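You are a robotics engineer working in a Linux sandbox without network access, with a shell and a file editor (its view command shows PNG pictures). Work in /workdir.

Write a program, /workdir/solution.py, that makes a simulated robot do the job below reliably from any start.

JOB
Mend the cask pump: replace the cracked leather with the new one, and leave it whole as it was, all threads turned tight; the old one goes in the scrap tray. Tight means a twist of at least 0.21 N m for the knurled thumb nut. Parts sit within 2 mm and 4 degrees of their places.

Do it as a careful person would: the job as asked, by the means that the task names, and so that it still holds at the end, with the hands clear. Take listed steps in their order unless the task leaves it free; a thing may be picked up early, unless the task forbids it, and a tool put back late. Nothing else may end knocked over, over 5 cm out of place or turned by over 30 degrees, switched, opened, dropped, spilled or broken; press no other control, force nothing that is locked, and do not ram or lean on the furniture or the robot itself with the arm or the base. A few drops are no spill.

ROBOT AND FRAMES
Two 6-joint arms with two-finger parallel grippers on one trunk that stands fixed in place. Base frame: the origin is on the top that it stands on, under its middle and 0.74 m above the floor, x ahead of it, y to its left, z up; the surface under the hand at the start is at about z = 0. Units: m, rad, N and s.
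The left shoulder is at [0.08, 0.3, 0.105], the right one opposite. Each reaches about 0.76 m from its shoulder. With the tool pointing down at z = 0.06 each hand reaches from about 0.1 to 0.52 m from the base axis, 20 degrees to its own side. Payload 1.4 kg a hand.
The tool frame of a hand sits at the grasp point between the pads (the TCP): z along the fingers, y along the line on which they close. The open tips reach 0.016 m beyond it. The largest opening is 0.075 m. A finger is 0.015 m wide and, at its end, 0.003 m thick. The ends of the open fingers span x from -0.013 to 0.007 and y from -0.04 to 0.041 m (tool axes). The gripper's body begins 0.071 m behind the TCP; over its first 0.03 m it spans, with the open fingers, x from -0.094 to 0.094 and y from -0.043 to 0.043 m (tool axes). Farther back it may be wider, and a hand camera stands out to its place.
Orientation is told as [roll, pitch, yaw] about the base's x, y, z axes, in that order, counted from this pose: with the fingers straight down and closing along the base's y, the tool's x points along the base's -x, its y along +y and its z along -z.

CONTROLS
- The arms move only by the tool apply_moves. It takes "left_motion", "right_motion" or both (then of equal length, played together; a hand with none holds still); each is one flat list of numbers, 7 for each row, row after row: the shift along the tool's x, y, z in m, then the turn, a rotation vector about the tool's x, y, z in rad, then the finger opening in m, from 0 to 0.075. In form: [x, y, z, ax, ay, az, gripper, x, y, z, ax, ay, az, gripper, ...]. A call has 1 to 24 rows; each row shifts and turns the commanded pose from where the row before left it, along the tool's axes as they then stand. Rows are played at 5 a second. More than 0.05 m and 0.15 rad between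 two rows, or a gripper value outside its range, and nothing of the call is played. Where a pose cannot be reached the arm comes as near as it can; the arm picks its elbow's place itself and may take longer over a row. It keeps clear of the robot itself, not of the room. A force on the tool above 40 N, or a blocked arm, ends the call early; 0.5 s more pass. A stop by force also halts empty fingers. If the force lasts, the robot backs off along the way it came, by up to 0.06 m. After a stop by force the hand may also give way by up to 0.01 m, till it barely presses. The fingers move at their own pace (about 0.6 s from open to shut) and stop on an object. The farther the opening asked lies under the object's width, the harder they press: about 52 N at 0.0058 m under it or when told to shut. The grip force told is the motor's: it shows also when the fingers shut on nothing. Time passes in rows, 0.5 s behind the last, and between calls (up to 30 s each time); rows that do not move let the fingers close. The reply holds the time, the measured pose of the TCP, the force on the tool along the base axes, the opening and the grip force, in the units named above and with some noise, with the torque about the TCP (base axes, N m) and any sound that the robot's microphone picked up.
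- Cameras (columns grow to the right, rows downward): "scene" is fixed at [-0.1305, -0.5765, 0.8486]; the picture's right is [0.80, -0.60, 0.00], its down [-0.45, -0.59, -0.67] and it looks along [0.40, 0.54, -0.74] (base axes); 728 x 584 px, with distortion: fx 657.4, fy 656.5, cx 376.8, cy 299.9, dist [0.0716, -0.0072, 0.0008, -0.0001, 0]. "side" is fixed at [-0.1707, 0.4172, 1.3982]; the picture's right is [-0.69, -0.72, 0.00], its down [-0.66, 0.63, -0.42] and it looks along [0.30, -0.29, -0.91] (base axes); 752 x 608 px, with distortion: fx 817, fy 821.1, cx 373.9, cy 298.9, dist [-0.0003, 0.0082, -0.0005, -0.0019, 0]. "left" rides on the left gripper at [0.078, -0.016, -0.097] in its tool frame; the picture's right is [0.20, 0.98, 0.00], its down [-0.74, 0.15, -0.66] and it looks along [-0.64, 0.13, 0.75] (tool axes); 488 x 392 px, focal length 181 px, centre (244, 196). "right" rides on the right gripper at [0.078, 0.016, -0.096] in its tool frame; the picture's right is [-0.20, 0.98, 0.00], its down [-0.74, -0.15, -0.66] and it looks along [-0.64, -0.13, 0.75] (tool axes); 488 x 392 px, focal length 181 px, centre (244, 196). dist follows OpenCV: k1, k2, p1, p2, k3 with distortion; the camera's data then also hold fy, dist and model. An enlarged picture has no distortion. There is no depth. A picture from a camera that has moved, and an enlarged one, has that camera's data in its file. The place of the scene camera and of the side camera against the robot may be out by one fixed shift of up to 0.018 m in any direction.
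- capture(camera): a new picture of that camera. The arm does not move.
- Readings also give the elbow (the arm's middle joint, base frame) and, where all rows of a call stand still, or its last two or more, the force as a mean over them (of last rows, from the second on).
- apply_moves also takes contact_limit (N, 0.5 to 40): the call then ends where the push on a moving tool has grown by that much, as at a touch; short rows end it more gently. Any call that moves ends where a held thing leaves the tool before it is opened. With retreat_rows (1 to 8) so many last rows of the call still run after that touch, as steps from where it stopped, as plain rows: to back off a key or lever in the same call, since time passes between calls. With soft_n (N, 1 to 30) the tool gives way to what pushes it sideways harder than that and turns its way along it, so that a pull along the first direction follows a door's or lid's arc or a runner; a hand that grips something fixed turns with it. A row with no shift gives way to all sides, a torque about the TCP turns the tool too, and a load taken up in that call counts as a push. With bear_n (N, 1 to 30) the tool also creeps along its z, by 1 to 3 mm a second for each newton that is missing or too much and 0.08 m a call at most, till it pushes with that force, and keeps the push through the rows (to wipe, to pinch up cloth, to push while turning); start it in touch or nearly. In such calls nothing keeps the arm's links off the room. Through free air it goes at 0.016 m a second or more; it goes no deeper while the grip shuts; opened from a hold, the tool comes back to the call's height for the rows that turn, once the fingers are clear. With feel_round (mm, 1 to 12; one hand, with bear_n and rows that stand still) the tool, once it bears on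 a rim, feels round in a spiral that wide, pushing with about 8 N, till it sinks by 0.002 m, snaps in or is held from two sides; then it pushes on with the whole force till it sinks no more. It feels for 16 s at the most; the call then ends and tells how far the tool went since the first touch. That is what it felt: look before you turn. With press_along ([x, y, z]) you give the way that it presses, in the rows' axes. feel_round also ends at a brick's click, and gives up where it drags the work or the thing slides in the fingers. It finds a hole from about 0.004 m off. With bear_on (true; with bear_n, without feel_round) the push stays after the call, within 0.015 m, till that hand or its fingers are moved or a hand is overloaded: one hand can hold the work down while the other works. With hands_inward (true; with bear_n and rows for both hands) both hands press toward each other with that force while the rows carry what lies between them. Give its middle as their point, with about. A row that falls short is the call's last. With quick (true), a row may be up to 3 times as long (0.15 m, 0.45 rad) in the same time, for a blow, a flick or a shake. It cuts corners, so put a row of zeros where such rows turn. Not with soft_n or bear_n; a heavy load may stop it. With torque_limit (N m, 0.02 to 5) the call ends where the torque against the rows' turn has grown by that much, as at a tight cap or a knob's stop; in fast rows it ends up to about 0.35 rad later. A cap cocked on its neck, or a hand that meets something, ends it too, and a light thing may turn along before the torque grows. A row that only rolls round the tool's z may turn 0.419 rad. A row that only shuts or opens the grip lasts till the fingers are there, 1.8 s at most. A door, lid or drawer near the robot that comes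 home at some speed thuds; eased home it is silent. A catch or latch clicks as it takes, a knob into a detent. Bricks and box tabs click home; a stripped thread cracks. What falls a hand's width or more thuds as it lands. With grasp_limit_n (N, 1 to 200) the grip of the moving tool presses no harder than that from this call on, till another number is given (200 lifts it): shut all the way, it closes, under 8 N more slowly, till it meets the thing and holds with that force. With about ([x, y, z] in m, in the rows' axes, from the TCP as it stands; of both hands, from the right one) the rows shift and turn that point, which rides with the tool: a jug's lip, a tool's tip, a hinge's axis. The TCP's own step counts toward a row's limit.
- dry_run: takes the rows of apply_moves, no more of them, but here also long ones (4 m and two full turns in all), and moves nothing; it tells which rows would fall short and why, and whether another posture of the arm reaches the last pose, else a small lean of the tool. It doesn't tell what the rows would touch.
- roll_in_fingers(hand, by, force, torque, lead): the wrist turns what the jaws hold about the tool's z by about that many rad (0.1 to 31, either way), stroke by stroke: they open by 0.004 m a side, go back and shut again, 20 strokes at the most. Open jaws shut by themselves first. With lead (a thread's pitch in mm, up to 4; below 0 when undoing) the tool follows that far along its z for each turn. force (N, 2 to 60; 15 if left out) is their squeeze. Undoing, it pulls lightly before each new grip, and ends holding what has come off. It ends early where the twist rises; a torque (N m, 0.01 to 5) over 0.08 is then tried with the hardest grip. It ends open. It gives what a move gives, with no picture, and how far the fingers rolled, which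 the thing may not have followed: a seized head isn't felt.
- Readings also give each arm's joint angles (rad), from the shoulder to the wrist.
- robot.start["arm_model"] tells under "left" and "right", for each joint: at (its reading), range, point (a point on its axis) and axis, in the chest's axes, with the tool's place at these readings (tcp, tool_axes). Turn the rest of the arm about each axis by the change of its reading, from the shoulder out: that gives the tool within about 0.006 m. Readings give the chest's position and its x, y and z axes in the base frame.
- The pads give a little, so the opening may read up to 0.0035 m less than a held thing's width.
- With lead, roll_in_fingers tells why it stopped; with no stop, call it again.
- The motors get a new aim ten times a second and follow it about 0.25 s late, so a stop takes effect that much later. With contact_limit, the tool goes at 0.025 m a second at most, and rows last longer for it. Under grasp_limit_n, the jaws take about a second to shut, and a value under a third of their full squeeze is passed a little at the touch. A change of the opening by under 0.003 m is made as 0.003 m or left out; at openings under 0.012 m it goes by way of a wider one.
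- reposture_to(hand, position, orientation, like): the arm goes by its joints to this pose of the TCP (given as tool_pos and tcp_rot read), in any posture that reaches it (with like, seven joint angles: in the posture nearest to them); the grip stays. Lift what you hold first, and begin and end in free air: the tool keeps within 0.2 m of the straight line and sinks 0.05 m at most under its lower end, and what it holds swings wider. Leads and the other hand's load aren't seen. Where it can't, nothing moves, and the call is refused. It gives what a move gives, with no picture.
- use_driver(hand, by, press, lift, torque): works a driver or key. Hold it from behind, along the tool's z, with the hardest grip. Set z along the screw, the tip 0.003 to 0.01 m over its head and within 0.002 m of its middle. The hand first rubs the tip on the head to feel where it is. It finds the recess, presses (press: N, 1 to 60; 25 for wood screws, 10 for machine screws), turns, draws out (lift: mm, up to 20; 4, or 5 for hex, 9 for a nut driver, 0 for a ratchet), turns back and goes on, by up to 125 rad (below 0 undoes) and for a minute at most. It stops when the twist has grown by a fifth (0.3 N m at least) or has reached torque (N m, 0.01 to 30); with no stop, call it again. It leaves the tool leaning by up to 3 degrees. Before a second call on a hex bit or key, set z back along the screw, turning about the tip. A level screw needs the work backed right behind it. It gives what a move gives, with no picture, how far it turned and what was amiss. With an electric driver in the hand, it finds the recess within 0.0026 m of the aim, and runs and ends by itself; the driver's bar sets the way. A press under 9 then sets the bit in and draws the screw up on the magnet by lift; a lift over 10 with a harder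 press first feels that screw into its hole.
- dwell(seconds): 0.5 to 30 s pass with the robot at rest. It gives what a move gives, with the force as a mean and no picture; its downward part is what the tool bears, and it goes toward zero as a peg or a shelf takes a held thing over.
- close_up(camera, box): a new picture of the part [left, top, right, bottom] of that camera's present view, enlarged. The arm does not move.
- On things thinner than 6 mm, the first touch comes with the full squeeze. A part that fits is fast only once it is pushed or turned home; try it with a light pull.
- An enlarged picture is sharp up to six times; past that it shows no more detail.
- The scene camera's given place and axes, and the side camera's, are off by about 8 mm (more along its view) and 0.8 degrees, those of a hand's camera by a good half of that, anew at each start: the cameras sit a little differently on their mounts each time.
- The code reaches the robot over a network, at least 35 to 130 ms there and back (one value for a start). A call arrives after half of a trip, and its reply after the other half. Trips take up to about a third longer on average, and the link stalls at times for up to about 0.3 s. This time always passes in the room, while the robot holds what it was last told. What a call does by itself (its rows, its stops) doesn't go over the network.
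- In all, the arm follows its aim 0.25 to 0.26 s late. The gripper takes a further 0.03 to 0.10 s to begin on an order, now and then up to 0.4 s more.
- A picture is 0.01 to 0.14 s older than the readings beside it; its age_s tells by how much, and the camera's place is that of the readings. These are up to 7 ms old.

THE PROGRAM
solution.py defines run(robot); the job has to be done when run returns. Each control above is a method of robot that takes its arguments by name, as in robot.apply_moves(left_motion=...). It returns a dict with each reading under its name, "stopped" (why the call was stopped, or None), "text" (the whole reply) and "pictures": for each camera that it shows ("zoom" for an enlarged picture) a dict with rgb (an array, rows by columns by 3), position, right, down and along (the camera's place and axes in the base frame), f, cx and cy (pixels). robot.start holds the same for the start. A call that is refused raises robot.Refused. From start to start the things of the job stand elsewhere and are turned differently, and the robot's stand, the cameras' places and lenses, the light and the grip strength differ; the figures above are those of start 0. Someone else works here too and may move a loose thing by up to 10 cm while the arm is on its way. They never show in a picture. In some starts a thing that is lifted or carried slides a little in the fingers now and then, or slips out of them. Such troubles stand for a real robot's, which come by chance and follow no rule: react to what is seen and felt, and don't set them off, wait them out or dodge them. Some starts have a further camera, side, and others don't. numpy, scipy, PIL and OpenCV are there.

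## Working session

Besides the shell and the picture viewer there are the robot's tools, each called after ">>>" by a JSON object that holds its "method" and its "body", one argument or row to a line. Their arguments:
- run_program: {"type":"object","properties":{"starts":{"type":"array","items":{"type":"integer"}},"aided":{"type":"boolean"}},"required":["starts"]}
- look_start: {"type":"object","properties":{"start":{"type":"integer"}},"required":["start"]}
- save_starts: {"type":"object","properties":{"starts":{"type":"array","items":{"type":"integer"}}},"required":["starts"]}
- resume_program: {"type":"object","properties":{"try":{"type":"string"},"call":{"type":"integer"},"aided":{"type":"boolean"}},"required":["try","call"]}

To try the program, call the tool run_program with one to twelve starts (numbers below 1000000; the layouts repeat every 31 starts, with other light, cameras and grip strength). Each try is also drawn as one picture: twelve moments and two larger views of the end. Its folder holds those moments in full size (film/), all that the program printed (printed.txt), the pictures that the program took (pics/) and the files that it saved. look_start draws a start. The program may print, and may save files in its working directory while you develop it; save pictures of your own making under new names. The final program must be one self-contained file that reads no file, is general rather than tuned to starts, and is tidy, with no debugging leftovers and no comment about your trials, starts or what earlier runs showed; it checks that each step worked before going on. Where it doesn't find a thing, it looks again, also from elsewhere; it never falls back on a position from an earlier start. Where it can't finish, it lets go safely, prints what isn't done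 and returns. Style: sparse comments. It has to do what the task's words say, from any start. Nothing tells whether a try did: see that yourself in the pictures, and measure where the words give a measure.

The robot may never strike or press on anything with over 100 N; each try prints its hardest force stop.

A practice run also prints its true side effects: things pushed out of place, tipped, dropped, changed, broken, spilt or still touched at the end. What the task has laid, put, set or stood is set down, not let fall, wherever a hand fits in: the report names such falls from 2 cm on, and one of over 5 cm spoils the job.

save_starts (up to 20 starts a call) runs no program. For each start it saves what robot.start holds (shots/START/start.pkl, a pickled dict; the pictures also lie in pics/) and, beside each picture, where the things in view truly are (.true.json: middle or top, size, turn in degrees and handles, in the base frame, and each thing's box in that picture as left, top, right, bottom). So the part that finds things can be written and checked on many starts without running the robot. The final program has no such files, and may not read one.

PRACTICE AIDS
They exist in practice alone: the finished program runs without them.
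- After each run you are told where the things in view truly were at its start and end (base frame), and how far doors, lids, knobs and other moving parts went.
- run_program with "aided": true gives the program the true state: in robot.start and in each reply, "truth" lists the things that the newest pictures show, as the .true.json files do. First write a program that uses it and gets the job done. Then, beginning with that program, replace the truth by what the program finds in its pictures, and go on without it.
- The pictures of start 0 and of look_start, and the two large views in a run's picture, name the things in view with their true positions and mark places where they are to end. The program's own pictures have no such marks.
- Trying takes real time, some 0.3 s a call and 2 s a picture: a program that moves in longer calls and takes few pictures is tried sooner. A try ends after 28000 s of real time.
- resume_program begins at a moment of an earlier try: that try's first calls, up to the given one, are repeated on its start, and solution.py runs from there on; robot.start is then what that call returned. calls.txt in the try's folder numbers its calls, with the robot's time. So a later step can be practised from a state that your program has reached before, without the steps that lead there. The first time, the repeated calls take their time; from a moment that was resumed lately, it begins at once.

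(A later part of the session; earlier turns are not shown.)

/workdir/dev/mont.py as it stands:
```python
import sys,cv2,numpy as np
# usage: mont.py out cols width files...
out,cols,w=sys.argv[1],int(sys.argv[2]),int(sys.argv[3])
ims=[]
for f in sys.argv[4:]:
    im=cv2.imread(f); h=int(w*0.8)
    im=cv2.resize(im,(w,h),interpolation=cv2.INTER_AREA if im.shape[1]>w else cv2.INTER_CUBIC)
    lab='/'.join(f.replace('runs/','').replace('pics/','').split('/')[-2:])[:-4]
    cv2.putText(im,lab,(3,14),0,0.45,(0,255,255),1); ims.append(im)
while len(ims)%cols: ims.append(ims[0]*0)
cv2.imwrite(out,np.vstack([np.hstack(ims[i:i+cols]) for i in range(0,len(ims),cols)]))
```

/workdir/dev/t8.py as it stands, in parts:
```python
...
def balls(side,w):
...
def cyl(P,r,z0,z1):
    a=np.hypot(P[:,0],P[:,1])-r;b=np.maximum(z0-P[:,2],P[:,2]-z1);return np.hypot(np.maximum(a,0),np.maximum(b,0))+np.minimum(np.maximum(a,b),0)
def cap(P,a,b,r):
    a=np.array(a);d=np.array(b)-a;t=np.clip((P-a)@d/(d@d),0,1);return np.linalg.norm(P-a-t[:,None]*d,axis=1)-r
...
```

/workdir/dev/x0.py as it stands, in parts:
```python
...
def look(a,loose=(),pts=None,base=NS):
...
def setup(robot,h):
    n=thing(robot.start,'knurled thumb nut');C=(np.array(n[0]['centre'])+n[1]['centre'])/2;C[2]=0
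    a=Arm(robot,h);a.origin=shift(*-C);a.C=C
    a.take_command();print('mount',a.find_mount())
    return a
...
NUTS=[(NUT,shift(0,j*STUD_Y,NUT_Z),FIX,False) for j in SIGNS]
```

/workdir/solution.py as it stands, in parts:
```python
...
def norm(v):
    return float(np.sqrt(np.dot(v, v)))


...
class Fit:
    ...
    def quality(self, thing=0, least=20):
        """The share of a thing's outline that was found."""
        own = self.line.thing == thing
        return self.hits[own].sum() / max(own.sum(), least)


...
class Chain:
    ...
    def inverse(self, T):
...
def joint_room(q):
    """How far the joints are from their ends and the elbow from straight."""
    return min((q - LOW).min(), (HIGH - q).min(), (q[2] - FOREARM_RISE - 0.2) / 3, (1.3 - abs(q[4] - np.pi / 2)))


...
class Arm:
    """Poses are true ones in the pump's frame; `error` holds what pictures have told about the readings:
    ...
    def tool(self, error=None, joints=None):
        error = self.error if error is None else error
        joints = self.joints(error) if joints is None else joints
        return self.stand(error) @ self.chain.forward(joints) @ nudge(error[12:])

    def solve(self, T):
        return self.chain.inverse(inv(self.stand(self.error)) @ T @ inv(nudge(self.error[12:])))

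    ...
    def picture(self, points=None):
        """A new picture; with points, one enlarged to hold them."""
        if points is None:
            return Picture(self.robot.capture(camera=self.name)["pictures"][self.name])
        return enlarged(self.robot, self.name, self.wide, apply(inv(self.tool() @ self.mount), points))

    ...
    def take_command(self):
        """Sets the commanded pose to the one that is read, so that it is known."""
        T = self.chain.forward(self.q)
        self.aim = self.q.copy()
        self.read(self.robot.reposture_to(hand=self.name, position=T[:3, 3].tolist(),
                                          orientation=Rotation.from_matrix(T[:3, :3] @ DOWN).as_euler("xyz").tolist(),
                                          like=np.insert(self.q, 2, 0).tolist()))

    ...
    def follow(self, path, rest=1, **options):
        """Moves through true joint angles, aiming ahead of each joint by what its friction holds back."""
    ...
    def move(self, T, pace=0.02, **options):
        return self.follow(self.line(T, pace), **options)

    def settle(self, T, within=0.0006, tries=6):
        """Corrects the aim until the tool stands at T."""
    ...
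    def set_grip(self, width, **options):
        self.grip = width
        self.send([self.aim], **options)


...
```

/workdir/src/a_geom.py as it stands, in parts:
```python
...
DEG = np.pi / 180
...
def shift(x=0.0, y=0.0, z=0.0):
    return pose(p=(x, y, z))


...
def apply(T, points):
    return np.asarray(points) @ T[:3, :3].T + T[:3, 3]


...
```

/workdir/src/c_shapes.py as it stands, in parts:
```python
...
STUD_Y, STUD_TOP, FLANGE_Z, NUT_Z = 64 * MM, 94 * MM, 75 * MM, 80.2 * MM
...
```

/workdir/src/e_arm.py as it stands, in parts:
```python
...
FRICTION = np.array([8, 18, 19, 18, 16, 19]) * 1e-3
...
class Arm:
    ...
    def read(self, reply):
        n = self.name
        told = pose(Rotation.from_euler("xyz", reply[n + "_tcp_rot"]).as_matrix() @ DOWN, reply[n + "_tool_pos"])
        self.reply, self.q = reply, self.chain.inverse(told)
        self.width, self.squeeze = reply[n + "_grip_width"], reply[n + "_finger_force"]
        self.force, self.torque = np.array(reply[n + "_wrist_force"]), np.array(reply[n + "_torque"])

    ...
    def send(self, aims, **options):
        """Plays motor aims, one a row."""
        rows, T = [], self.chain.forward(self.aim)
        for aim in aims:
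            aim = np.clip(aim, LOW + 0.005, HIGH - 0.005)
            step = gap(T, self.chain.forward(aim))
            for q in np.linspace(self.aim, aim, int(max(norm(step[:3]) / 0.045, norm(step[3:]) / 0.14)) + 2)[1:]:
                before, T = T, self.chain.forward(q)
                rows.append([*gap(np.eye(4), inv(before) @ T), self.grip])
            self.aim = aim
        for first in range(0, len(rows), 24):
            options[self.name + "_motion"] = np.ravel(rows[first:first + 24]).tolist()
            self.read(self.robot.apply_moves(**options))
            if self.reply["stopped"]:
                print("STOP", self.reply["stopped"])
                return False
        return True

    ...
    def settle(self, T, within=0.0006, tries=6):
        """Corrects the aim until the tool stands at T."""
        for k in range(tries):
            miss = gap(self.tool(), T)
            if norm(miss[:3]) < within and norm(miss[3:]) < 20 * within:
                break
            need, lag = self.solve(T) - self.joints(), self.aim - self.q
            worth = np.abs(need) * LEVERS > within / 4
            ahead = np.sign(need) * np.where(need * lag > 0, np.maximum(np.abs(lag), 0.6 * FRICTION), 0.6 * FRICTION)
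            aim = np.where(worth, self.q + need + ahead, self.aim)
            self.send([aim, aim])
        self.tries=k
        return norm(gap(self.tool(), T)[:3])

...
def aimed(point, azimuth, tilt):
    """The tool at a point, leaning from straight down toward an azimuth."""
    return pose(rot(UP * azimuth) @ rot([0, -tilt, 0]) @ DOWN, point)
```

View /workdir/dev/m.png

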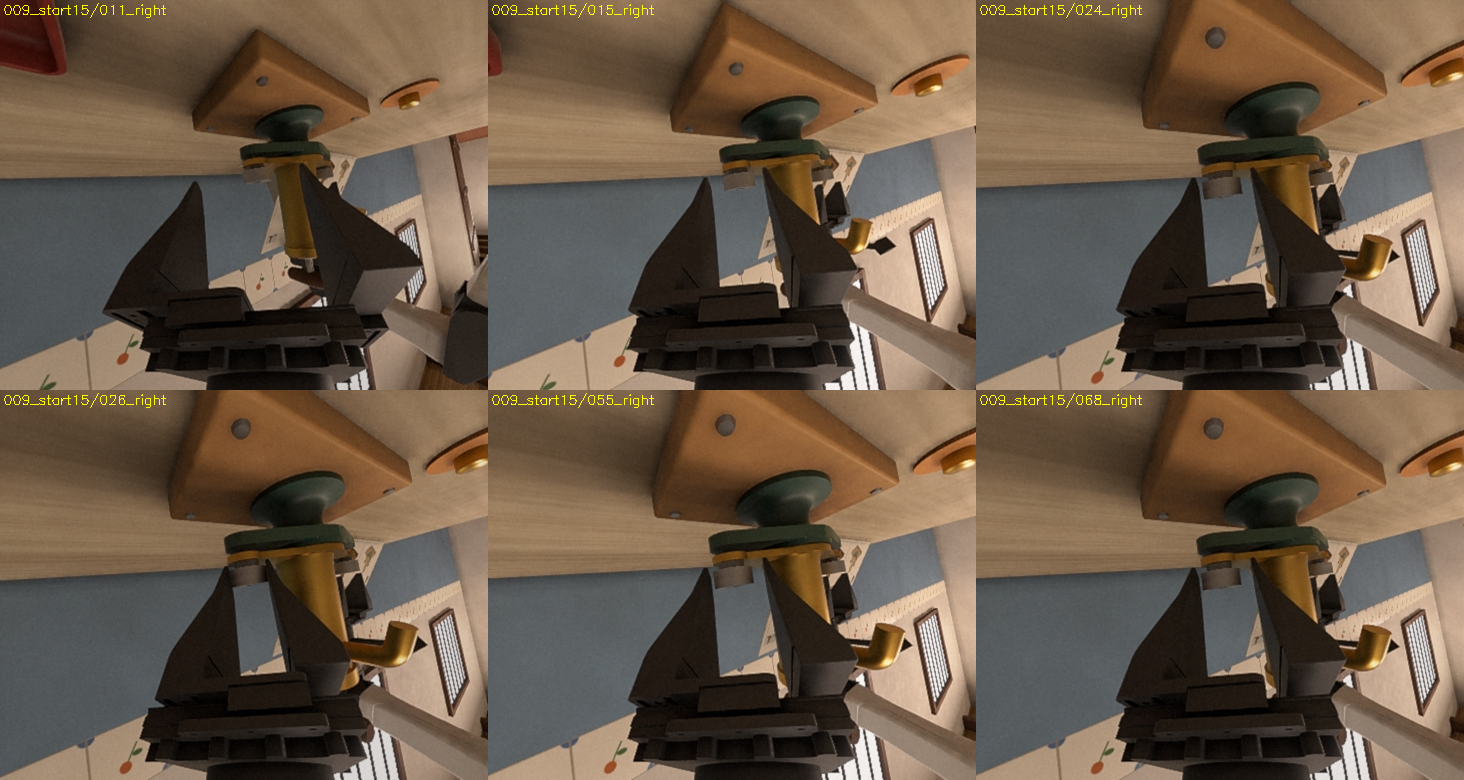

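View /workdir/runs/009_start15/film.png

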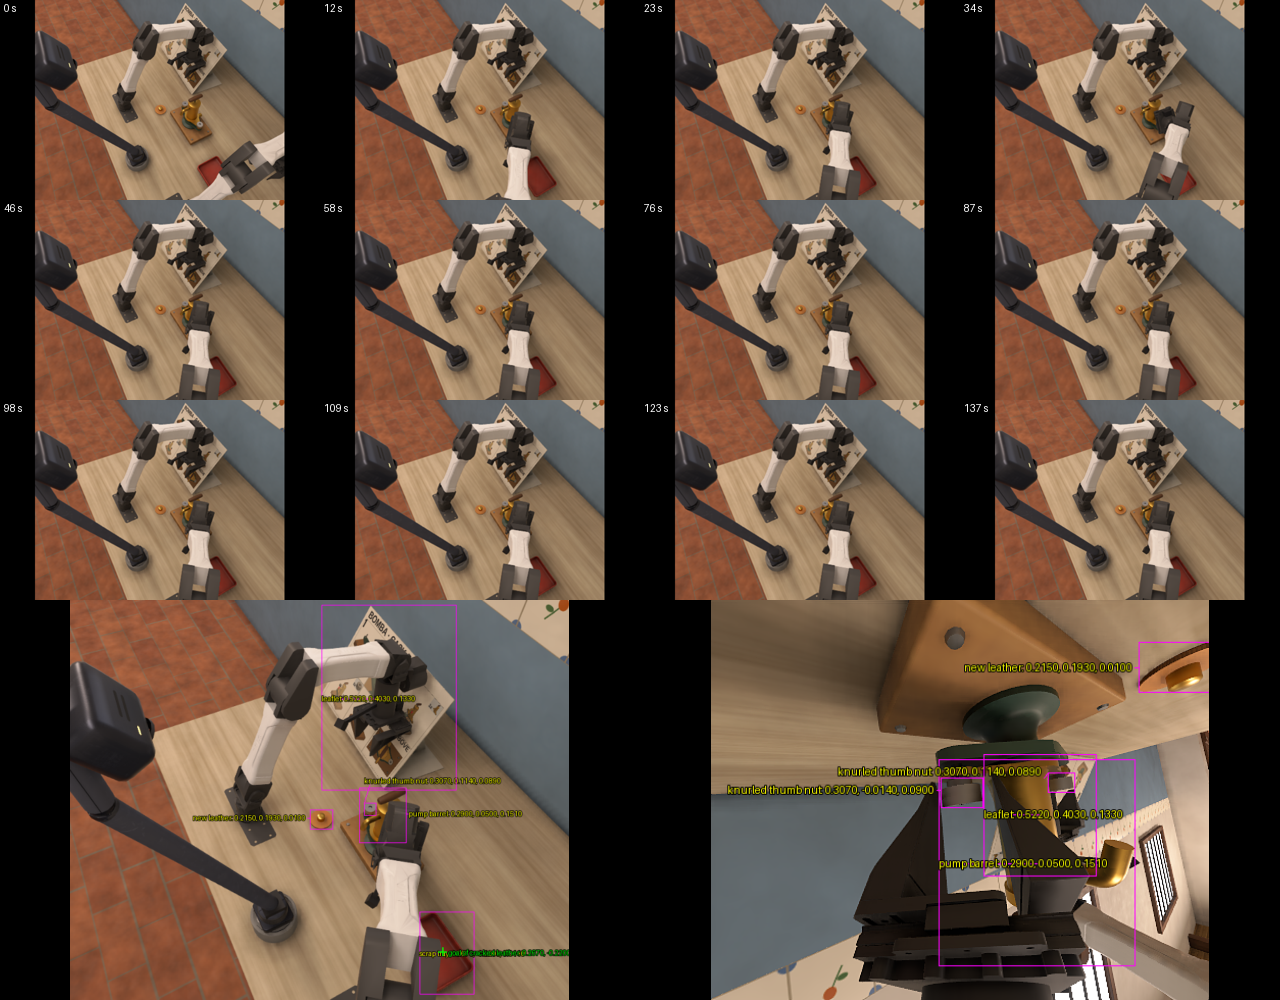

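```bash
cd /workdir && cat > dev/t9.py <<'E'
import glob,json,pickle
for f in sorted(glob.glob('src/[a-e]_*.py')): exec(open(f).read())
np.set_printoptions(precision=1,suppress=True,linewidth=190)
s=open('dev/t8.py').read();exec(s[s.index('def seg'):s.index('AZ=')])
def at_nut(N,az,ti=48*DEG): return aimed(apply(N,[0,0,.011]),az,ti)@shift(-.0005,0,-.006)
N=shift(0,-STUD_Y,NUT_Z)
for ti in (48,55,62):
 for az in (20,30,40,50,60,75,90,120,150):
  T=at_nut(N,az*DEG,ti*DEG);B=balls(-1,40);P=apply(T,B[:,:3])*1000
  D=np.array([cyl(P,24,80,180),cyl(P,27,175,187),cap(P,(-25,0,218),(25,0,218),9.5),cap(P,(0,0,159),(-55,0,159),7),cap(P,(-55,0,159),(-64,0,140),8),P[:,2]-24])-B[:,3]*1000
  i=np.unravel_index(D.argmin(),D.shape)
  print(ti,az,D.min(1),B[i[1]]*1000)
E
python dev/t9.py; python dev/mont.py dev/m.png 2 760 runs/009_start15/film/$(ls runs/009_start15/film | tail -1) runs/009_start15/pics/134_right.png; ls runs/009_start15/film
```

```text
48 20 [ 2.1 -0.9 12.1 19.9 27.  58. ] [-66.   43.1 -51.    0. ]
48 30 [ 8.3  3.6 13.  22.4 31.8 58. ] [-74.5  43.5 -56.    0. ]
48 40 [15.5  8.7 15.2 26.  34.7 58. ] [-80.3  43.5 -56.    0. ]
48 50 [19.4 14.3 18.5 30.6 37.2 58. ] [-86.   43.5 -56.    0. ]
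48 60 [22.7 20.7 23.7 36.  40.1 58. ] [-86.   43.5 -56.    0. ]
48 75 [28.6 31.4 34.1 44.8 47.1 58. ] [-5. 23. 14.  0.]
48 90 [35.  37.8 45.7 53.9 55.8 58. ] [ -5. -23.  14.   0.]
48 120 [22.7 20.7 23.7 45.5 73.3 58. ] [-86.  -43.5 -56.    0. ]
48 150 [ 8.3  3.6 13.  27.5 68.7 58. ] [-74.5 -43.5 -56.    0. ]
55 20 [10.9  7.1 15.9 22.8 27.3 43.9] [-74.5  43.5 -56.    0. ]
55 30 [15.3 12.8 19.  26.8 32.2 43.9] [-80.3  43.5 -56.    0. ]
55 40 [16.8 18.9 23.4 31.6 36.8 43.9] [-5. 23. 14.  0.]
55 50 [19.3 25.6 29.5 37.2 40.7 43.9] [-5. 23. 14.  0.]
55 60 [22.6 32.5 36.5 43.  45.5 43.9] [-5. 23. 14.  0.]
55 75 [28.5 42.8 47.7 52.  54.1 43.9] [-5. 23. 14.  0.]
55 90 [35.  50.2 58.8 60.5 62.9 43.9] [ -5. -23.  14.   0.]
55 120 [22.6 32.5 36.5 52.2 77.7 43.9] [ -5. -23.  14.   0.]
55 150 [15.3 12.8 19.  34.6 74.6 43.9] [-80.3 -43.5 -56.    0. ]
62 20 [15.  15.8 21.  25.5 27.7 26.5] [-9.9 23.9  9.   0. ]
62 30 [15.4 22.8 27.2 31.  33.5 26.5] [-5. 23. 14.  0.]
62 40 [16.9 30.1 34.6 37.1 39.2 26.5] [-5. 23. 14.  0.]
62 50 [19.4 37.5 42.4 43.4 45.  26.5] [-5. 23. 14.  0.]
62 60 [22.7 44.6 50.2 49.6 51.2 26.5] [-5. 23. 14.  0.]
62 75 [28.6 54.2 61.7 58.3 60.5 26.5] [  88.   18. -108.   17.]
62 90 [35.  61.1 72.4 65.8 68.2 26.5] [  88.   18. -108.   17.]
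62 120 [22.7 44.6 50.2 58.  80.7 26.5] [ -5. -23.  14.   0.]
62 150 [15.4 22.8 27.2 41.3 79.5 26.5] [ -5. -23.  14.   0.]
00_0s.png
01_12s.png
02_23s.png
03_34s.png
04_46s.png
05_58s.png
06_76s.png
07_87s.png
08_98s.png
09_109s.png
10_123s.png
11_137s.png
```

View /workdir/dev/m.png

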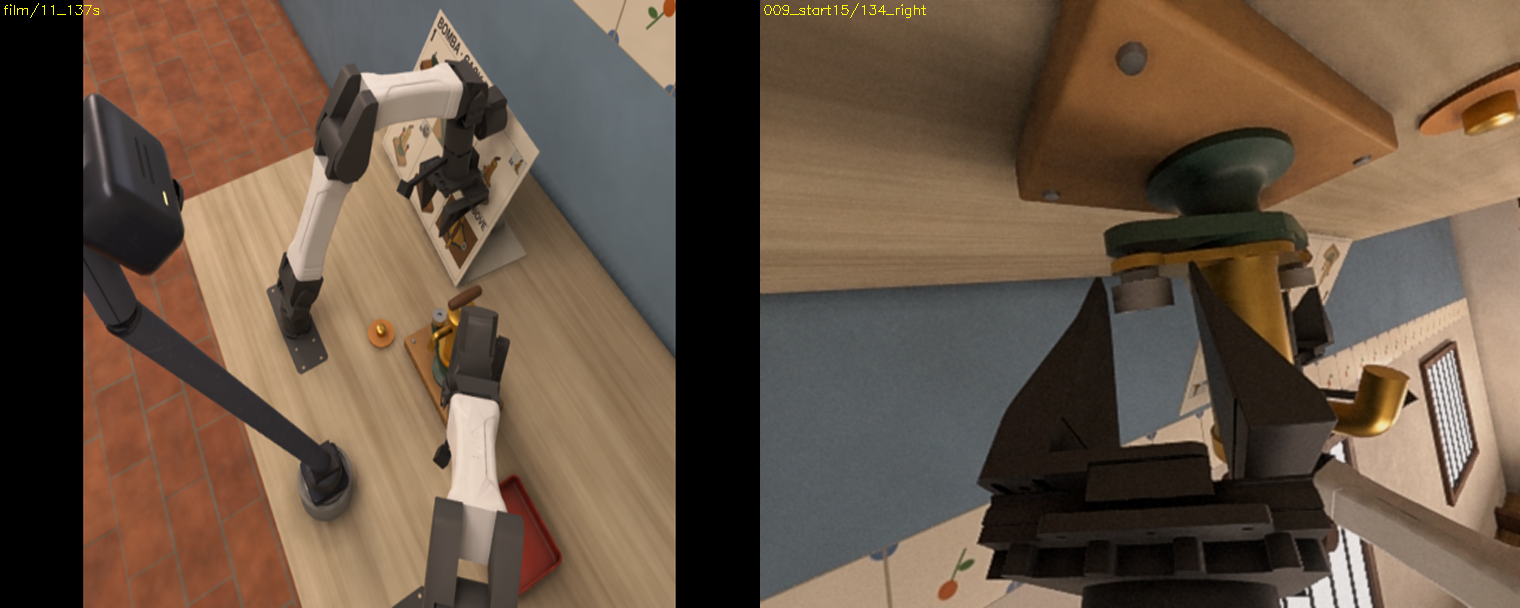

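```bash
cd /workdir && cat > dev/x2.py <<'E'
def at_nut(N,az,ti=48*DEG): return aimed(apply(N,[0,0,.011]),az,ti)@shift(-.0005,0,-.006)
def run(robot):
    a=setup(robot,'right')
    for p,az,ti in (([0,-.2,.14],40,25),([-.03,-.13,.13],50,45),([0,-.12,.11],90,55),([-.04,-.11,.11],45,62)):
        a.move(aimed(p,az*DEG,ti*DEG));f=look(a,NUTS);print(round(f.quality(),2),f.jump)
    N=shift(0,-STUD_Y,NUT_Z);A0=45*DEG;T0=62*DEG
    a.set_grip(.04)
    a.move(shift(-.03*np.cos(A0),-.03*np.sin(A0),.01)@at_nut(N,A0,T0));look(a,NUTS)
    a.move(at_nut(N,A0,T0),.01)
    for az in np.array([20,30,40,50,60,75,90])*DEG:
        a.follow([a.solve(at_nut(N,z,T0)) for z in np.linspace(A0,az,5)[1:]]);A0=az
        look(a,NUTS);e=a.settle(at_nut(N,az,T0));print('az',az/DEG,'settle',round(e*1000,2),a.tries,joint_room(a.q))
        for ti in np.arange(60,20,-2):
            T=at_nut(N,az,ti*DEG);a.move(T);e=a.settle(T,.001,4);print('  ',ti,round(e*1000,1),a.tries,a.force,a.torque*100)
            if e>.0018 and norm(a.force)>6: a.picture();break
        a.move(at_nut(N,az,T0))
    print('contact test')
    a.move(shift(0,-.04,.02)@at_nut(N,az,T0));a.move(shift(-.06,-.12,.0)@at_nut(N,60*DEG,20*DEG));a.move(shift(-.0,-.08,-.06)@at_nut(N,60*DEG,20*DEG))
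    a.move(shift(0,0,-.04)@a.tool(),.004,contact_limit=4);print(a.reply['text']);print(a.tool()[:3,3]*1000,a.force)
    for i in range(2):
        a.read(robot.apply_moves(right_motion=[0,0,0,0,0,0,.04]*3));print(a.tool()[:3,3]*1000,a.force)
    a.take_command();print(a.tool()[:3,3]*1000,a.force,a.reply['t'])
E
cat src/[a-e]_*.py dev/x0.py dev/x2.py > solution.py
```

```text
(no output)
```

>>> {"method": "run_program", "body": {
  "starts": [15],
  "aided": true
}}

```text
start 15: the program ran to its end; ended at 169 s after 141 calls; force stops 5, the hardest at 46 N; side effects: none; picture: runs/010_start15/film.png
truly, at the start (base frame, m): new leather middle [0.215, 0.193, 0.01], turned -82.0 degrees; pump barrel middle [0.289, 0.05, 0.151], turned -90.0 degrees; knurled thumb nut middle [0.307, 0.114, 0.089], turned -90.0 degrees; knurled thumb nut middle [0.307, -0.014, 0.089], turned -90.0 degrees; scrap top [0.267, -0.22, 0.004], turned -90.0 degrees; leaflet middle [0.522, 0.403, 0.133], turned -94.0 degrees; scrap tray middle [0.267, -0.22, 0.011], turned -90.0 degrees
truly, at the end (base frame, m): new leather middle [0.215, 0.193, 0.01], turned -82.0 degrees; pump barrel middle [0.289, 0.051, 0.151], turned -90.0 degrees; knurled thumb nut middle [0.307, 0.114, 0.089], turned -90.0 degrees; knurled thumb nut middle [0.307, -0.014, 0.089], turned 179.0 degrees; scrap top [0.267, -0.22, 0.004], turned -90.0 degrees; leaflet middle [0.522, 0.403, 0.133], turned -94.0 degrees; scrap tray middle [0.267, -0.22, 0.011], turned -90.0 degrees
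8 3 [ 0.1 -1.3 -3.5] [15.  3. 10.]
   56 8.1 3 [-15.1 -11.7   7.8] [ 1. 19. 34.]
az 40.0 settle 80.85 5 0.5161344885319954
   60 22.5 3 [-4.2 -3.1 -9. ] [  5.  18. -10.]
az 50.0 settle 47.12 5 0.567159206497923
   60 41.0 3 [1.2 0.9 1. ] [-7.  0.  1.]
   58 28.6 3 [-4.3 -4.6 -2.8] [  2.   3. -22.]
az 59.99999999999999 settle 73.77 5 0.5538815335470191
   60 29.1 3 [-17.4   8.4  -8. ] [-5. 19. 19.]
az 75.0 settle 47.45 5 0.604404317464105
STOP stopped in row 4 (right hand): the force on the tool passed its limit at 46 N (the readings are from after the stop); the commanded pose is now the measured one
   60 33.0 3 [-6.7 -9.5  7.8] [-14.  -6. -20.]
STOP stopped in row 4 (right hand): the arm was blocked (hand on something outside); the commanded pose is now the measured one
STOP stopped in row 3 (right hand): the force on the tool passed its limit at 40 N (the readings are from after the stop); the commanded pose is now the measured one
az 90.0 settle 46.48 5 0.39841583176854645
STOP stopped in row 3 (right hand): the force on the tool passed its limit at 42 N (the readings are from after the stop); the commanded pose is now the measured one
STOP stopped in row 3 (right hand): the force on the tool passed its limit at 46 N (the readings are from after the stop); the commanded pose is now the measured one
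   60 41.6 3 [-0.8 -5.1  6.2] [ -1.  -7. -10.]
contact test
t: 165.8
left_tool_pos: [0.3976, 0.2928, 0.1106]
left_tcp_rot: [-0.014, 0.0, 0.005]
left_wrist_force: [0.3, -0.4, 0.5]
left_torque: [-0.01, 0.0, 0.0]
left_grip_width: 0.075
left_finger_force: 0.0
left_joint angles: [0.012, 0.428, 0.0, 1.361, 1.353, 1.557, 0.017]
left_elbow: [0.1889, 0.2977, 0.3451]
right_tool_pos: [0.1275, -0.1153, 0.1032]
right_tcp_rot: [0.946, -0.414, 0.876]
right_wrist_force: [0.2, 0.8, -0.6]
right_torque: [-0.02, -0.03, 0.03]
right_grip_width: 0.04
right_finger_force: 0.0
right_joint angles: [0.524, -0.201, 0.0, 2.335, 1.115, 0.569, -0.625]
right_elbow: [0.0319, -0.316, 0.364]
right hand out of reach, approached as far as the arm can: row 1 (row 1: the arm would meet the robot's body; short by 0.03 m and 0.14 rad)
right joints allow a turn about the tool's z of: [2.967, -1.396]
chest position: [0.0001, -0.0, 0.1051]
chest axes: [[1.0, 0.0, 0.0], [0.0, 1.0, 0.0], [0.0, 0.0, 1.0]]
stops so far: 6, the hardest at 46 N
[-175.6 -176.   100.2] [ 0.2  0.8 -0.6]
[-175.5 -176.   100.2] [ 0.4  0.4 -0.9]
[-175.5 -176.1  100.3] [ 0.2  0.  -0.7]
[-176.8 -175.8  100. ] [ 0.1  0.4 -0.7] 168.9
```

```bash
cd /workdir && grep -B3 -A0 -E '^az|^contact' runs/010_start15/printed.txt; grep STOP runs/010_start15/printed.txt; awk '/^   /{print $2,$3}' runs/010_start15/printed.txt | tr '\n' ';'
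```

```text
0.84 [ 0.3 -0.  -0.7 -3.9  0.4 -0.7]
0.9 [-0.5  0.5 -0.  -0.5  1.4  4.2]
STOP stopped in row 2 (right hand): the force on the tool passed its limit at 42 N (the readings are from after the stop); the commanded pose is now the measured one
az 20.0 settle 13.78 5 0.6239948501832742
   60 14.0 3 [-28.3 -19.6  16.6] [17. 27. 66.]
az 29.999999999999996 settle 10.35 5 0.5519895083926145
   60 63.0 3 [ 0.7 -0.2  1. ] [ 1.  0. -5.]
   58 8.8 3 [ 0.1 -1.3 -3.5] [15.  3. 10.]
   56 8.1 3 [-15.1 -11.7   7.8] [ 1. 19. 34.]
az 40.0 settle 80.85 5 0.5161344885319954
   60 22.5 3 [-4.2 -3.1 -9. ] [  5.  18. -10.]
az 50.0 settle 47.12 5 0.567159206497923
   60 41.0 3 [1.2 0.9 1. ] [-7.  0.  1.]
   58 28.6 3 [-4.3 -4.6 -2.8] [  2.   3. -22.]
az 59.99999999999999 settle 73.77 5 0.5538815335470191
   60 29.1 3 [-17.4   8.4  -8. ] [-5. 19. 19.]
az 75.0 settle 47.45 5 0.604404317464105
--
   60 33.0 3 [-6.7 -9.5  7.8] [-14.  -6. -20.]
STOP stopped in row 4 (right hand): the arm was blocked (hand on something outside); the commanded pose is now the measured one
STOP stopped in row 3 (right hand): the force on the tool passed its limit at 40 N (the readings are from after the stop); the commanded pose is now the measured one
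az 90.0 settle 46.48 5 0.39841583176854645
STOP stopped in row 3 (right hand): the force on the tool passed its limit at 42 N (the readings are from after the stop); the commanded pose is now the measured one
STOP stopped in row 3 (right hand): the force on the tool passed its limit at 46 N (the readings are from after the stop); the commanded pose is now the measured one
   60 41.6 3 [-0.8 -5.1  6.2] [ -1.  -7. -10.]
contact test
STOP stopped in row 2 (right hand): the force on the tool passed its limit at 42 N (the readings are from after the stop); the commanded pose is now the measured one
STOP stopped in row 4 (right hand): the force on the tool passed its limit at 46 N (the readings are from after the stop); the commanded pose is now the measured one
STOP stopped in row 4 (right hand): the arm was blocked (hand on something outside); the commanded pose is now the measured one
STOP stopped in row 3 (right hand): the force on the tool passed its limit at 40 N (the readings are from after the stop); the commanded pose is now the measured one
STOP stopped in row 3 (right hand): the force on the tool passed its limit at 42 N (the readings are from after the stop); the commanded pose is now the measured one
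STOP stopped in row 3 (right hand): the force on the tool passed its limit at 46 N (the readings are from after the stop); the commanded pose is now the measured one
14.0 3;63.0 3;8.8 3;8.1 3;22.5 3;41.0 3;28.6 3;29.1 3;33.0 3;41.6 3;
```

```bash
cd /workdir && python - <<'E'
s=open('src/e_arm.py').read()
s=s.replace('''                print("STOP", self.reply["stopped"])
''','''                print("STOP", self.reply["stopped"])
                self.aim = self.q.copy()
''')
s=s.replace("np.maximum(np.abs(lag), 0.6 * FRICTION)","np.clip(np.abs(lag), 0.6 * FRICTION, 1.7 * FRICTION)")
open('src/e_arm.py','w').write(s)
E
cat > dev/x2.py <<'E'
def at_nut(N,az,ti=48*DEG): return aimed(apply(N,[0,0,.0065]),az,ti)@shift(-.0057,0,-.0125)
def run(robot):
    a=setup(robot,'right')
    for p,az,ti in (([0,-.2,.14],40,25),([-.03,-.13,.13],50,45),([0,-.12,.11],90,55),([-.04,-.11,.11],45,62)):
        a.move(aimed(p,az*DEG,ti*DEG));f=look(a,NUTS);print(round(f.quality(),2),f.jump)
    N=shift(0,-STUD_Y,NUT_Z);A0=45*DEG;T0=60*DEG
    a.set_grip(.04)
    a.move(shift(-.03*np.cos(A0),-.03*np.sin(A0),.01)@at_nut(N,A0,T0));look(a,NUTS)
    a.move(at_nut(N,A0,T0),.01)
    for az in np.array([40,30,20,10,50,60,75,90])*DEG:
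        a.follow([a.solve(at_nut(N,z,T0)) for z in np.linspace(A0,az,7)[1:]]);A0=az
        look(a,NUTS);e=a.settle(at_nut(N,az,T0));print('az',az/DEG,'settle',round(e*1000,2),a.tries,joint_room(a.q))
        for ti in np.arange(58,20,-2):
            T=at_nut(N,az,ti*DEG);a.move(T);e=a.settle(T,.001,4);print('  ',ti,round(e*1000,1),a.tries,a.force,a.torque*100)
            if e>.0018 and norm(a.force)>5: a.picture();break
        a.move(at_nut(N,az,T0))
    print('contact test')
    a.move(shift(0,-.06,.02)@at_nut(N,az,T0))
    for ti in (0,15,30,45,55):
        a.move(aimed([0,-.13,.06],75*DEG,ti*DEG))
        T=aimed([0,-.13 if ti<40 else -.09,.008 if ti<40 else .0322],75*DEG,ti*DEG)@shift(-.0057,0,-.0137)
        a.move(T);look(a,NUTS);a.settle(T)
        a.move(shift(0,0,-.03)@T,.003,contact_limit=4);print(ti,apply(a.tool(),[.0057,0,.0137])*1000,a.force)
        f=look(a,NUTS);print(f.quality(),apply(a.tool(),[(.0057,.02,.0137),(.0057,-.02,.0137)]).ravel()*1000)
        a.send([a.aim]*3);print(apply(a.tool(),[.0057,0,.0137])*1000,a.force)
        a.move(T)
    print((a.aim-a.q)*1000)
E
cat src/[a-e]_*.py dev/x0.py dev/x2.py > solution.py
```

```text
(no output)
```

>>> {"method": "run_program", "body": {
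  "starts": [15],
  "aided": true
}}

```text
start 15: the program ran to its end; ended at 386 s after 388 calls; force stops 1, the hardest at 42 N; side effects: none; picture: runs/011_start15/film.png
truly, at the start (base frame, m): new leather middle [0.215, 0.193, 0.01], turned -82.0 degrees; pump barrel middle [0.289, 0.05, 0.151], turned -90.0 degrees; knurled thumb nut middle [0.307, 0.114, 0.089], turned -90.0 degrees; knurled thumb nut middle [0.307, -0.014, 0.089], turned -90.0 degrees; scrap top [0.267, -0.22, 0.004], turned -90.0 degrees; leaflet middle [0.522, 0.403, 0.133], turned -94.0 degrees; scrap tray middle [0.267, -0.22, 0.011], turned -90.0 degrees
truly, at the end (base frame, m): new leather middle [0.215, 0.193, 0.01], turned -82.0 degrees; pump barrel middle [0.289, 0.051, 0.151], turned -90.0 degrees; knurled thumb nut middle [0.307, 0.114, 0.089], turned -90.0 degrees; knurled thumb nut middle [0.307, -0.014, 0.088], turned -106.0 degrees; scrap top [0.267, -0.22, 0.004], turned -90.0 degrees; leaflet middle [0.522, 0.403, 0.133], turned -94.0 degrees; scrap tray middle [0.267, -0.22, 0.011], turned -90.0 degrees
1.6 -0.6] [ 2. -1. -1.]
   52 2.3 3 [1.2 0.4 0.8] [2. 2. 1.]
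   50 1.5 3 [2.  0.9 0.6] [ 1.  5. -2.]
   48 1.0 2 [-1.3 -1.3 -0.7] [-2.  6.  0.]
   46 0.9 3 [ 0.4 -0.7 -1.4] [-1.  1. -1.]
   44 0.7 1 [-0.8 -1.4 -0.4] [ 8. -4.  3.]
   42 0.7 2 [-0.4 -0.3 -1.2] [2. 5. 1.]
   40 0.9 3 [ 0.3 -0.3 -0.1] [ 0.  5. -5.]
   38 1.0 2 [-1.1 -1.2 -0.9] [-2.  4. -3.]
   36 0.6 2 [-0.5  0.  -0.7] [-1.  3. -1.]
   34 4.1 3 [ 0.3  0.6 -0.5] [-2. -6. -1.]
   32 0.5 2 [-0.8  0.4 -1.3] [-4. -1.  2.]
   30 1.8 3 [1.3 1.3 1.4] [-6. -3.  2.]
   28 1.9 3 [2.5 1.6 1.3] [ 2. 13. -1.]
   26 0.6 3 [4.2 1.9 2.6] [ 7.  9. -8.]
   24 2.9 3 [-0.9 -6.8  0.8] [50. -5.  3.]
STOP stopped in row 3 (right hand): the held thing left the tool; the commanded pose is now the measured one
contact test
STOP stopped in row 6 (right hand): the force on the tool changed by as much as was asked; the commanded pose now lies on the row's line, as far along as the tool got
0 [  -2.2 -134.7   46.5] [-0.7 -1.3 -0.8]
0.6122448979591837 [ -21.3 -129.5   46.2   17.3 -140.1   46.8]
[  -4.2 -136.5   47.2] [-1.6 -1.8 -0.6]
STOP stopped in row 4 (right hand): the force on the tool passed its limit at 42 N (the readings are from after the stop); the commanded pose is now the measured one
STOP stopped in row 6 (right hand): the force on the tool changed by as much as was asked; the commanded pose now lies on the row's line, as far along as the tool got
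15 [  -4.2 -130.8   19.9] [ 0.5 -1.1  1.2]
0.7619047619047619 [ -23.3 -125.9   19.9   15.4 -136.2   19.5]
[  -4.2 -130.9   19.8] [ 0.4 -3.   4.4]
STOP stopped in row 5 (right hand): the force on the tool changed by as much as was asked; the commanded pose now lies on the row's line, as far along as the tool got
30 [  -2.  -132.6    1.4] [-1.2 -0.4  1.9]
0.84375 [ -21.3 -127.5    1.1   17.4 -137.8    1.7]
[  -1.7 -132.9    1.6] [-0.2 -0.1 -0.1]
STOP stopped in row 5 (right hand): the force on the tool changed by as much as was asked; the commanded pose now lies on the row's line, as far along as the tool got
45 [ -0.6 -93.8  25.8] [-0.9 -0.2  2.4]
0.8740740740740741 [-19.8 -88.3  25.9  18.7 -99.2  25.5]
[  0.1 -94.3  25.8] [0.3 0.3 1. ]
STOP stopped in row 5 (right hand): the force on the tool changed by as much as was asked; the commanded pose now lies on the row's line, as far along as the tool got
55 [ -2.3 -91.4  25.3] [ 0.1 -0.6 -0.1]
0.7478260869565218 [-21.5 -86.3  25.2  17.2 -96.7  25.1]
[ -1.5 -92.2  25.1] [-0.5 -0.2  0.4]
[  8.7 -19.3 -10.3  -6.    2.1  10.9]
```

```bash
cd /workdir && f=runs/011_start15/printed.txt; grep -B2 -A0 -E '^az|^contact' $f; awk '/^   /{print $2,$3}' $f | tr '\n' ';'
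```

```text
0.84 [ 0.9 -0.1 -0.5 -1.7 -2.1 -1.7]
0.86 [-0.7  0.4  0.4  0.   1.1  3.8]
az 40.0 settle 0.36 3 0.555691986794252
--
   44 0.8 3 [-0.4 -1.8  2.8] [12. -4.  7.]
   42 3.2 3 [-3.2 -6.3  4.6] [ 67. -26.  25.]
az 29.999999999999996 settle 8.38 5 0.5991530389607704
   58 8.1 3 [-7.8 -5.7  1.1] [ 3.  5. 14.]
az 20.0 settle 10.51 5 0.646343260527055
   58 10.4 3 [-10.4  -5.2   8.2] [-2. 14. 26.]
az 10.0 settle 13.26 5 0.5254956377619935
   58 13.0 3 [-12.4  -5.   10.2] [ 1. 14. 24.]
az 50.0 settle 0.5 2 0.5372285824462799
--
   40 0.8 1 [-1.5 -1.1 -0.9] [ 6. -3.  0.]
   38 3.8 3 [-5.  -9.   2.7] [ 93. -23.  22.]
az 59.99999999999999 settle 0.89 5 0.5458072326831314
--
   38 1.8 3 [-1.5  0.  -0.9] [0. 3. 3.]
   36 4.3 3 [-0.7 -8.2  6.1] [ 99. -11.  18.]
az 75.0 settle 0.56 1 0.6225753948949557
--
   32 3.5 3 [-2.1 -3.4  1.7] [ 27. -13.   8.]
   30 6.4 3 [-2.3 -8.4  3.4] [ 87. -16.  16.]
az 90.0 settle 1.99 5 0.4461163459587506
--
   24 2.9 3 [-0.9 -6.8  0.8] [50. -5.  3.]
STOP stopped in row 3 (right hand): the held thing left the tool; the commanded pose is now the measured one
contact test
0.3 1;0.9 2;0.7 1;0.8 3;0.9 2;0.7 1;0.8 1;0.8 3;3.2 3;8.1 3;10.4 3;13.0 3;0.7 1;0.9 2;0.7 3;0.2 1;0.7 2;0.9 1;0.9 1;2.1 3;0.8 3;0.8 1;3.8 3;0.9 3;0.6 1;0.9 1;0.8 3;2.3 3;0.9 2;1.0 1;2.0 3;0.7 2;0.7 1;1.8 3;4.3 3;0.8 3;0.5 2;0.7 2;2.3 3;0.7 3;1.0 1;0.9 2;0.9 1;2.3 3;0.7 3;0.9 1;0.6 1;0.5 1;3.5 3;6.4 3;1.0 1;0.9 2;0.6 1;2.3 3;1.5 3;1.0 2;0.9 3;0.7 1;0.7 2;0.9 3;1.0 2;0.6 2;4.1 3;0.5 2;1.8 3;1.9 3;0.6 3;2.9 3;
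```

```bash
cd /workdir && ls runs/011_start15/pics/*right.png | tr '\n' ' ' | sed 's#runs/011_start15/pics/##g'; python - <<'E'
import cv2,glob,numpy as np
fs=sorted(glob.glob('runs/011_start15/pics/*right.png'))[6:14]
ims=[cv2.putText(cv2.resize(cv2.imread(f)[110:240,190:350][::-1,::-1],None,fx=2.5,fy=2.5,interpolation=cv2.INTER_CUBIC),f[-13:],(3,14),0,.5,(0,255,255)) for f in fs]
cv2.imwrite('dev/m.png',np.vstack([np.hstack(ims[:4]),np.hstack(ims[4:])]))
E
```

```text
000_right.png 004_right.png 007_right.png 009_right.png 011_right.png 015_right.png 018_right.png 055_right.png 058_right.png 072_right.png 076_right.png 090_right.png 093_right.png 107_right.png 111_right.png 155_right.png 158_right.png 214_right.png 217_right.png 277_right.png 280_right.png 359_right.png 365_right.png 373_right.png 378_right.png 387_right.png 392_right.png 401_right.png 406_right.png 414_right.png 420_right.png 428_right.png 
```

View /workdir/dev/m.png

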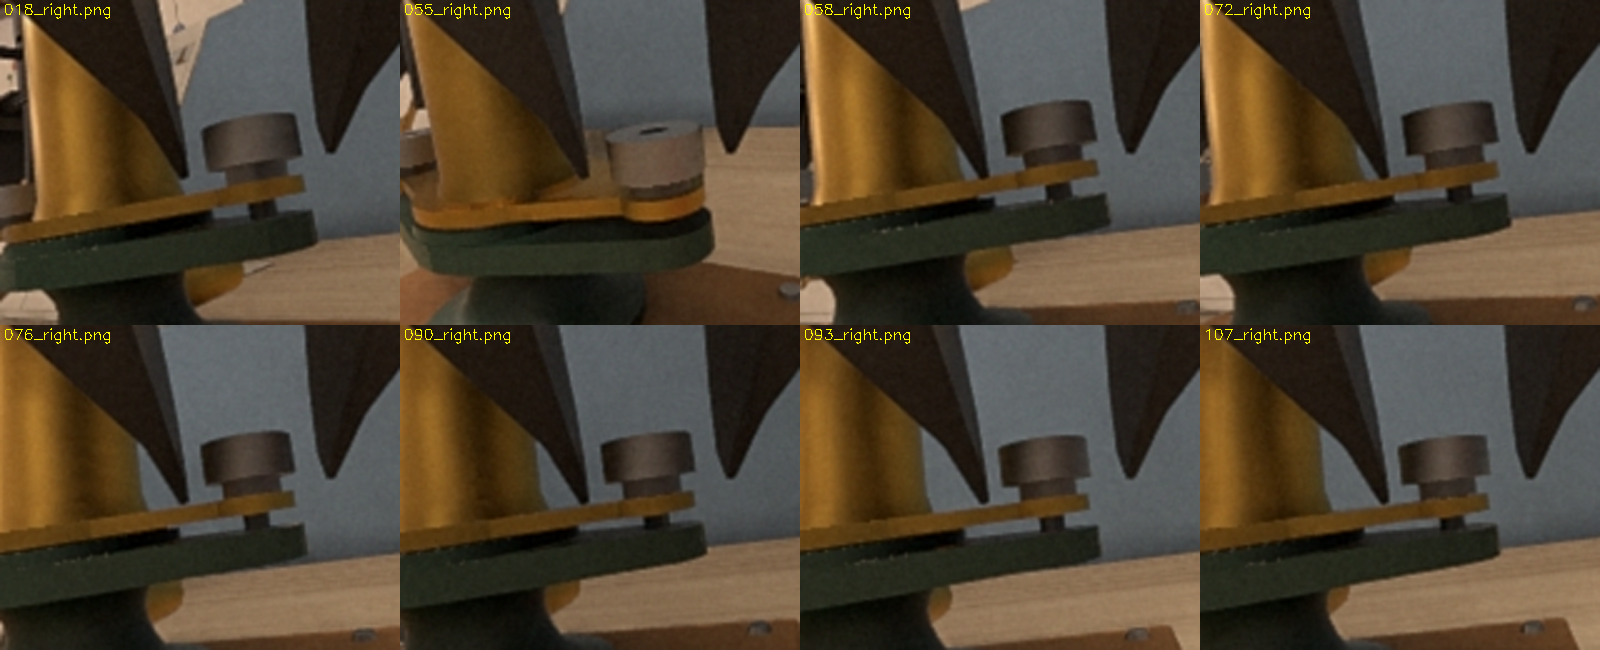

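```bash
cd /workdir && cat > dev/x3.py <<'E'
def run(robot):
    a=Arm(robot,'right');a.take_command();rng=np.random.default_rng(1);log=[]
    for i in range(10):
        while True:
            r=rng.uniform(.16,.5);az=rng.uniform(-.8,-.1)
            q0=a.chain.inverse(aimed([.06+r*np.cos(az),-.3+r*np.sin(az),rng.uniform(.13,.22)],az+rng.uniform(-.7,.7),rng.uniform(.5,1.)))
            if joint_room(q0)>.2: break
        a.send([q0])
        for k in range(8):
            d=rng.choice([-1,1],6)*rng.uniform(.045,.07,6)*[.6,1,1,1,1,1]
            if k%2: d=-d0
            d0=d;q=a.q.copy();n=[2,8][k//4]
            a.send(list(np.linspace(a.aim,a.aim+d,n+1)[1:]));q1=a.q.copy()
            a.send([a.aim]*2)
            log.append(np.r_[a.aim,q,q1,a.q,d,n,a.force,a.torque])
    np.save('log.npy',log)
E
cat src/[a-e]_*.py dev/x0.py dev/x3.py > solution.py
```

```text
(no output)
```

>>> {"method": "run_program", "body": {
  "starts": [15,1,14,16],
  "aided": true
}}

```text
start 15: the program crashed; ended at 1 s after 2 calls; force stops 0; side effects: none; picture: runs/012_start15/film.png
truly, at the start (base frame, m): new leather middle [0.215, 0.193, 0.01], turned -82.0 degrees; pump barrel middle [0.289, 0.05, 0.151], turned -90.0 degrees; knurled thumb nut middle [0.307, 0.114, 0.089], turned -90.0 degrees; knurled thumb nut middle [0.307, -0.014, 0.089], turned -90.0 degrees; scrap top [0.267, -0.22, 0.004], turned -90.0 degrees; leaflet middle [0.522, 0.403, 0.133], turned -94.0 degrees; scrap tray middle [0.267, -0.22, 0.011], turned -90.0 degrees
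truly, at the end (base frame, m): new leather middle [0.215, 0.193, 0.01], turned -82.0 degrees; pump barrel middle [0.289, 0.05, 0.151], turned -90.0 degrees; knurled thumb nut middle [0.307, 0.114, 0.089], turned -90.0 degrees; knurled thumb nut middle [0.307, -0.014, 0.089], turned -90.0 degrees; scrap top [0.267, -0.22, 0.004], turned -90.0 degrees; leaflet middle [0.522, 0.403, 0.133], turned -94.0 degrees; scrap tray middle [0.267, -0.22, 0.011], turned -90.0 degrees
Traceback (most recent call last):
  File "solution.py", line 621, in run
    a.send([q0])
    ~~~~~~^^^^^^
  File "solution.py", line 532, in send
    self.read(self.robot.apply_moves(**options))
              ~~~~~~~~~~~~~~~~~~~~~~^^^^^^^^^^^
Refused: row 6 steps farther than a row can; nothing moved

start 1: the program crashed; ended at 1 s after 2 calls; force stops 0; side effects: none; picture: runs/012_start1/film.png
truly, at the start (base frame, m): new leather middle [0.214, 0.188, 0.01], turned 76.0 degrees; pump barrel middle [0.339, 0.15, 0.151], turned -90.0 degrees; knurled thumb nut middle [0.357, 0.214, 0.089], turned -90.0 degrees; knurled thumb nut middle [0.357, 0.086, 0.089], turned -90.0 degrees; scrap top [0.317, -0.12, 0.004], turned -90.0 degrees; leaflet middle [0.562, 0.332, 0.133], turned -79.0 degrees; scrap tray middle [0.317, -0.12, 0.011], turned -90.0 degrees
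truly, at the end (base frame, m): new leather middle [0.214, 0.188, 0.01], turned 76.0 degrees; pump barrel middle [0.339, 0.15, 0.151], turned -90.0 degrees; knurled thumb nut middle [0.357, 0.214, 0.089], turned -90.0 degrees; knurled thumb nut middle [0.357, 0.086, 0.089], turned -90.0 degrees; scrap top [0.317, -0.12, 0.004], turned -90.0 degrees; leaflet middle [0.562, 0.332, 0.133], turned -79.0 degrees; scrap tray middle [0.317, -0.12, 0.011], turned -90.0 degrees
Traceback (most recent call last):
  File "solution.py", line 621, in run
    a.send([q0])
    ~~~~~~^^^^^^
  File "solution.py", line 532, in send
    self.read(self.robot.apply_moves(**options))
              ~~~~~~~~~~~~~~~~~~~~~~^^^^^^^^^^^
Refused: row 6 steps farther than a row can; nothing moved

start 14: the program crashed; ended at 1 s after 2 calls; force stops 0; side effects: none; picture: runs/012_start14/film.png
truly, at the start (base frame, m): new leather middle [0.339, 0.336, 0.01], turned 53.0 degrees; pump barrel middle [0.339, 0.15, 0.151], turned -90.0 degrees; knurled thumb nut middle [0.357, 0.214, 0.089], turned -90.0 degrees; knurled thumb nut middle [0.357, 0.086, 0.089], turned -90.0 degrees; scrap top [0.317, -0.12, 0.004], turned -90.0 degrees; scrap tray middle [0.317, -0.12, 0.011], turned -90.0 degrees; leaflet middle [0.533, 0.522, 0.133], turned -91.0 degrees
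truly, at the end (base frame, m): new leather middle [0.339, 0.336, 0.01], turned 53.0 degrees; pump barrel middle [0.339, 0.15, 0.151], turned -90.0 degrees; knurled thumb nut middle [0.357, 0.214, 0.089], turned -90.0 degrees; knurled thumb nut middle [0.357, 0.086, 0.089], turned -90.0 degrees; scrap top [0.317, -0.12, 0.004], turned -90.0 degrees; scrap tray middle [0.317, -0.12, 0.011], turned -90.0 degrees; leaflet middle [0.533, 0.522, 0.133], turned -91.0 degrees
Traceback (most recent call last):
  File "solution.py", line 621, in run
    a.send([q0])
    ~~~~~~^^^^^^
  File "solution.py", line 532, in send
    self.read(self.robot.apply_moves(**options))
              ~~~~~~~~~~~~~~~~~~~~~~^^^^^^^^^^^
Refused: row 6 steps farther than a row can; nothing moved

start 16: the program crashed; ended at 1 s after 2 calls; force stops 0; side effects: none; picture: runs/012_start16/film.png
truly, at the start (base frame, m): new leather middle [0.191, 0.393, 0.01], turned -122.0 degrees; pump barrel middle [0.339, 0.15, 0.151], turned -90.0 degrees; knurled thumb nut middle [0.357, 0.214, 0.089], turned -90.0 degrees; knurled thumb nut middle [0.357, 0.086, 0.089], turned -90.0 degrees; scrap top [0.317, -0.12, 0.004], turned -90.0 degrees; scrap tray middle [0.317, -0.12, 0.011], turned -90.0 degrees; leaflet middle [0.588, 0.514, 0.133], turned -96.0 degrees
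truly, at the end (base frame, m): new leather middle [0.191, 0.393, 0.01], turned -122.0 degrees; pump barrel middle [0.339, 0.15, 0.151], turned -90.0 degrees; knurled thumb nut middle [0.357, 0.214, 0.089], turned -90.0 degrees; knurled thumb nut middle [0.357, 0.086, 0.089], turned -90.0 degrees; scrap top [0.317, -0.12, 0.004], turned -90.0 degrees; scrap tray middle [0.317, -0.12, 0.011], turned -90.0 degrees; leaflet middle [0.588, 0.514, 0.133], turned -96.0 degrees
Traceback (most recent call last):
  File "solution.py", line 621, in run
    a.send([q0])
    ~~~~~~^^^^^^
  File "solution.py", line 532, in send
    self.read(self.robot.apply_moves(**options))
              ~~~~~~~~~~~~~~~~~~~~~~^^^^^^^^^^^
Refused: row 6 steps farther than a row can; nothing moved
```

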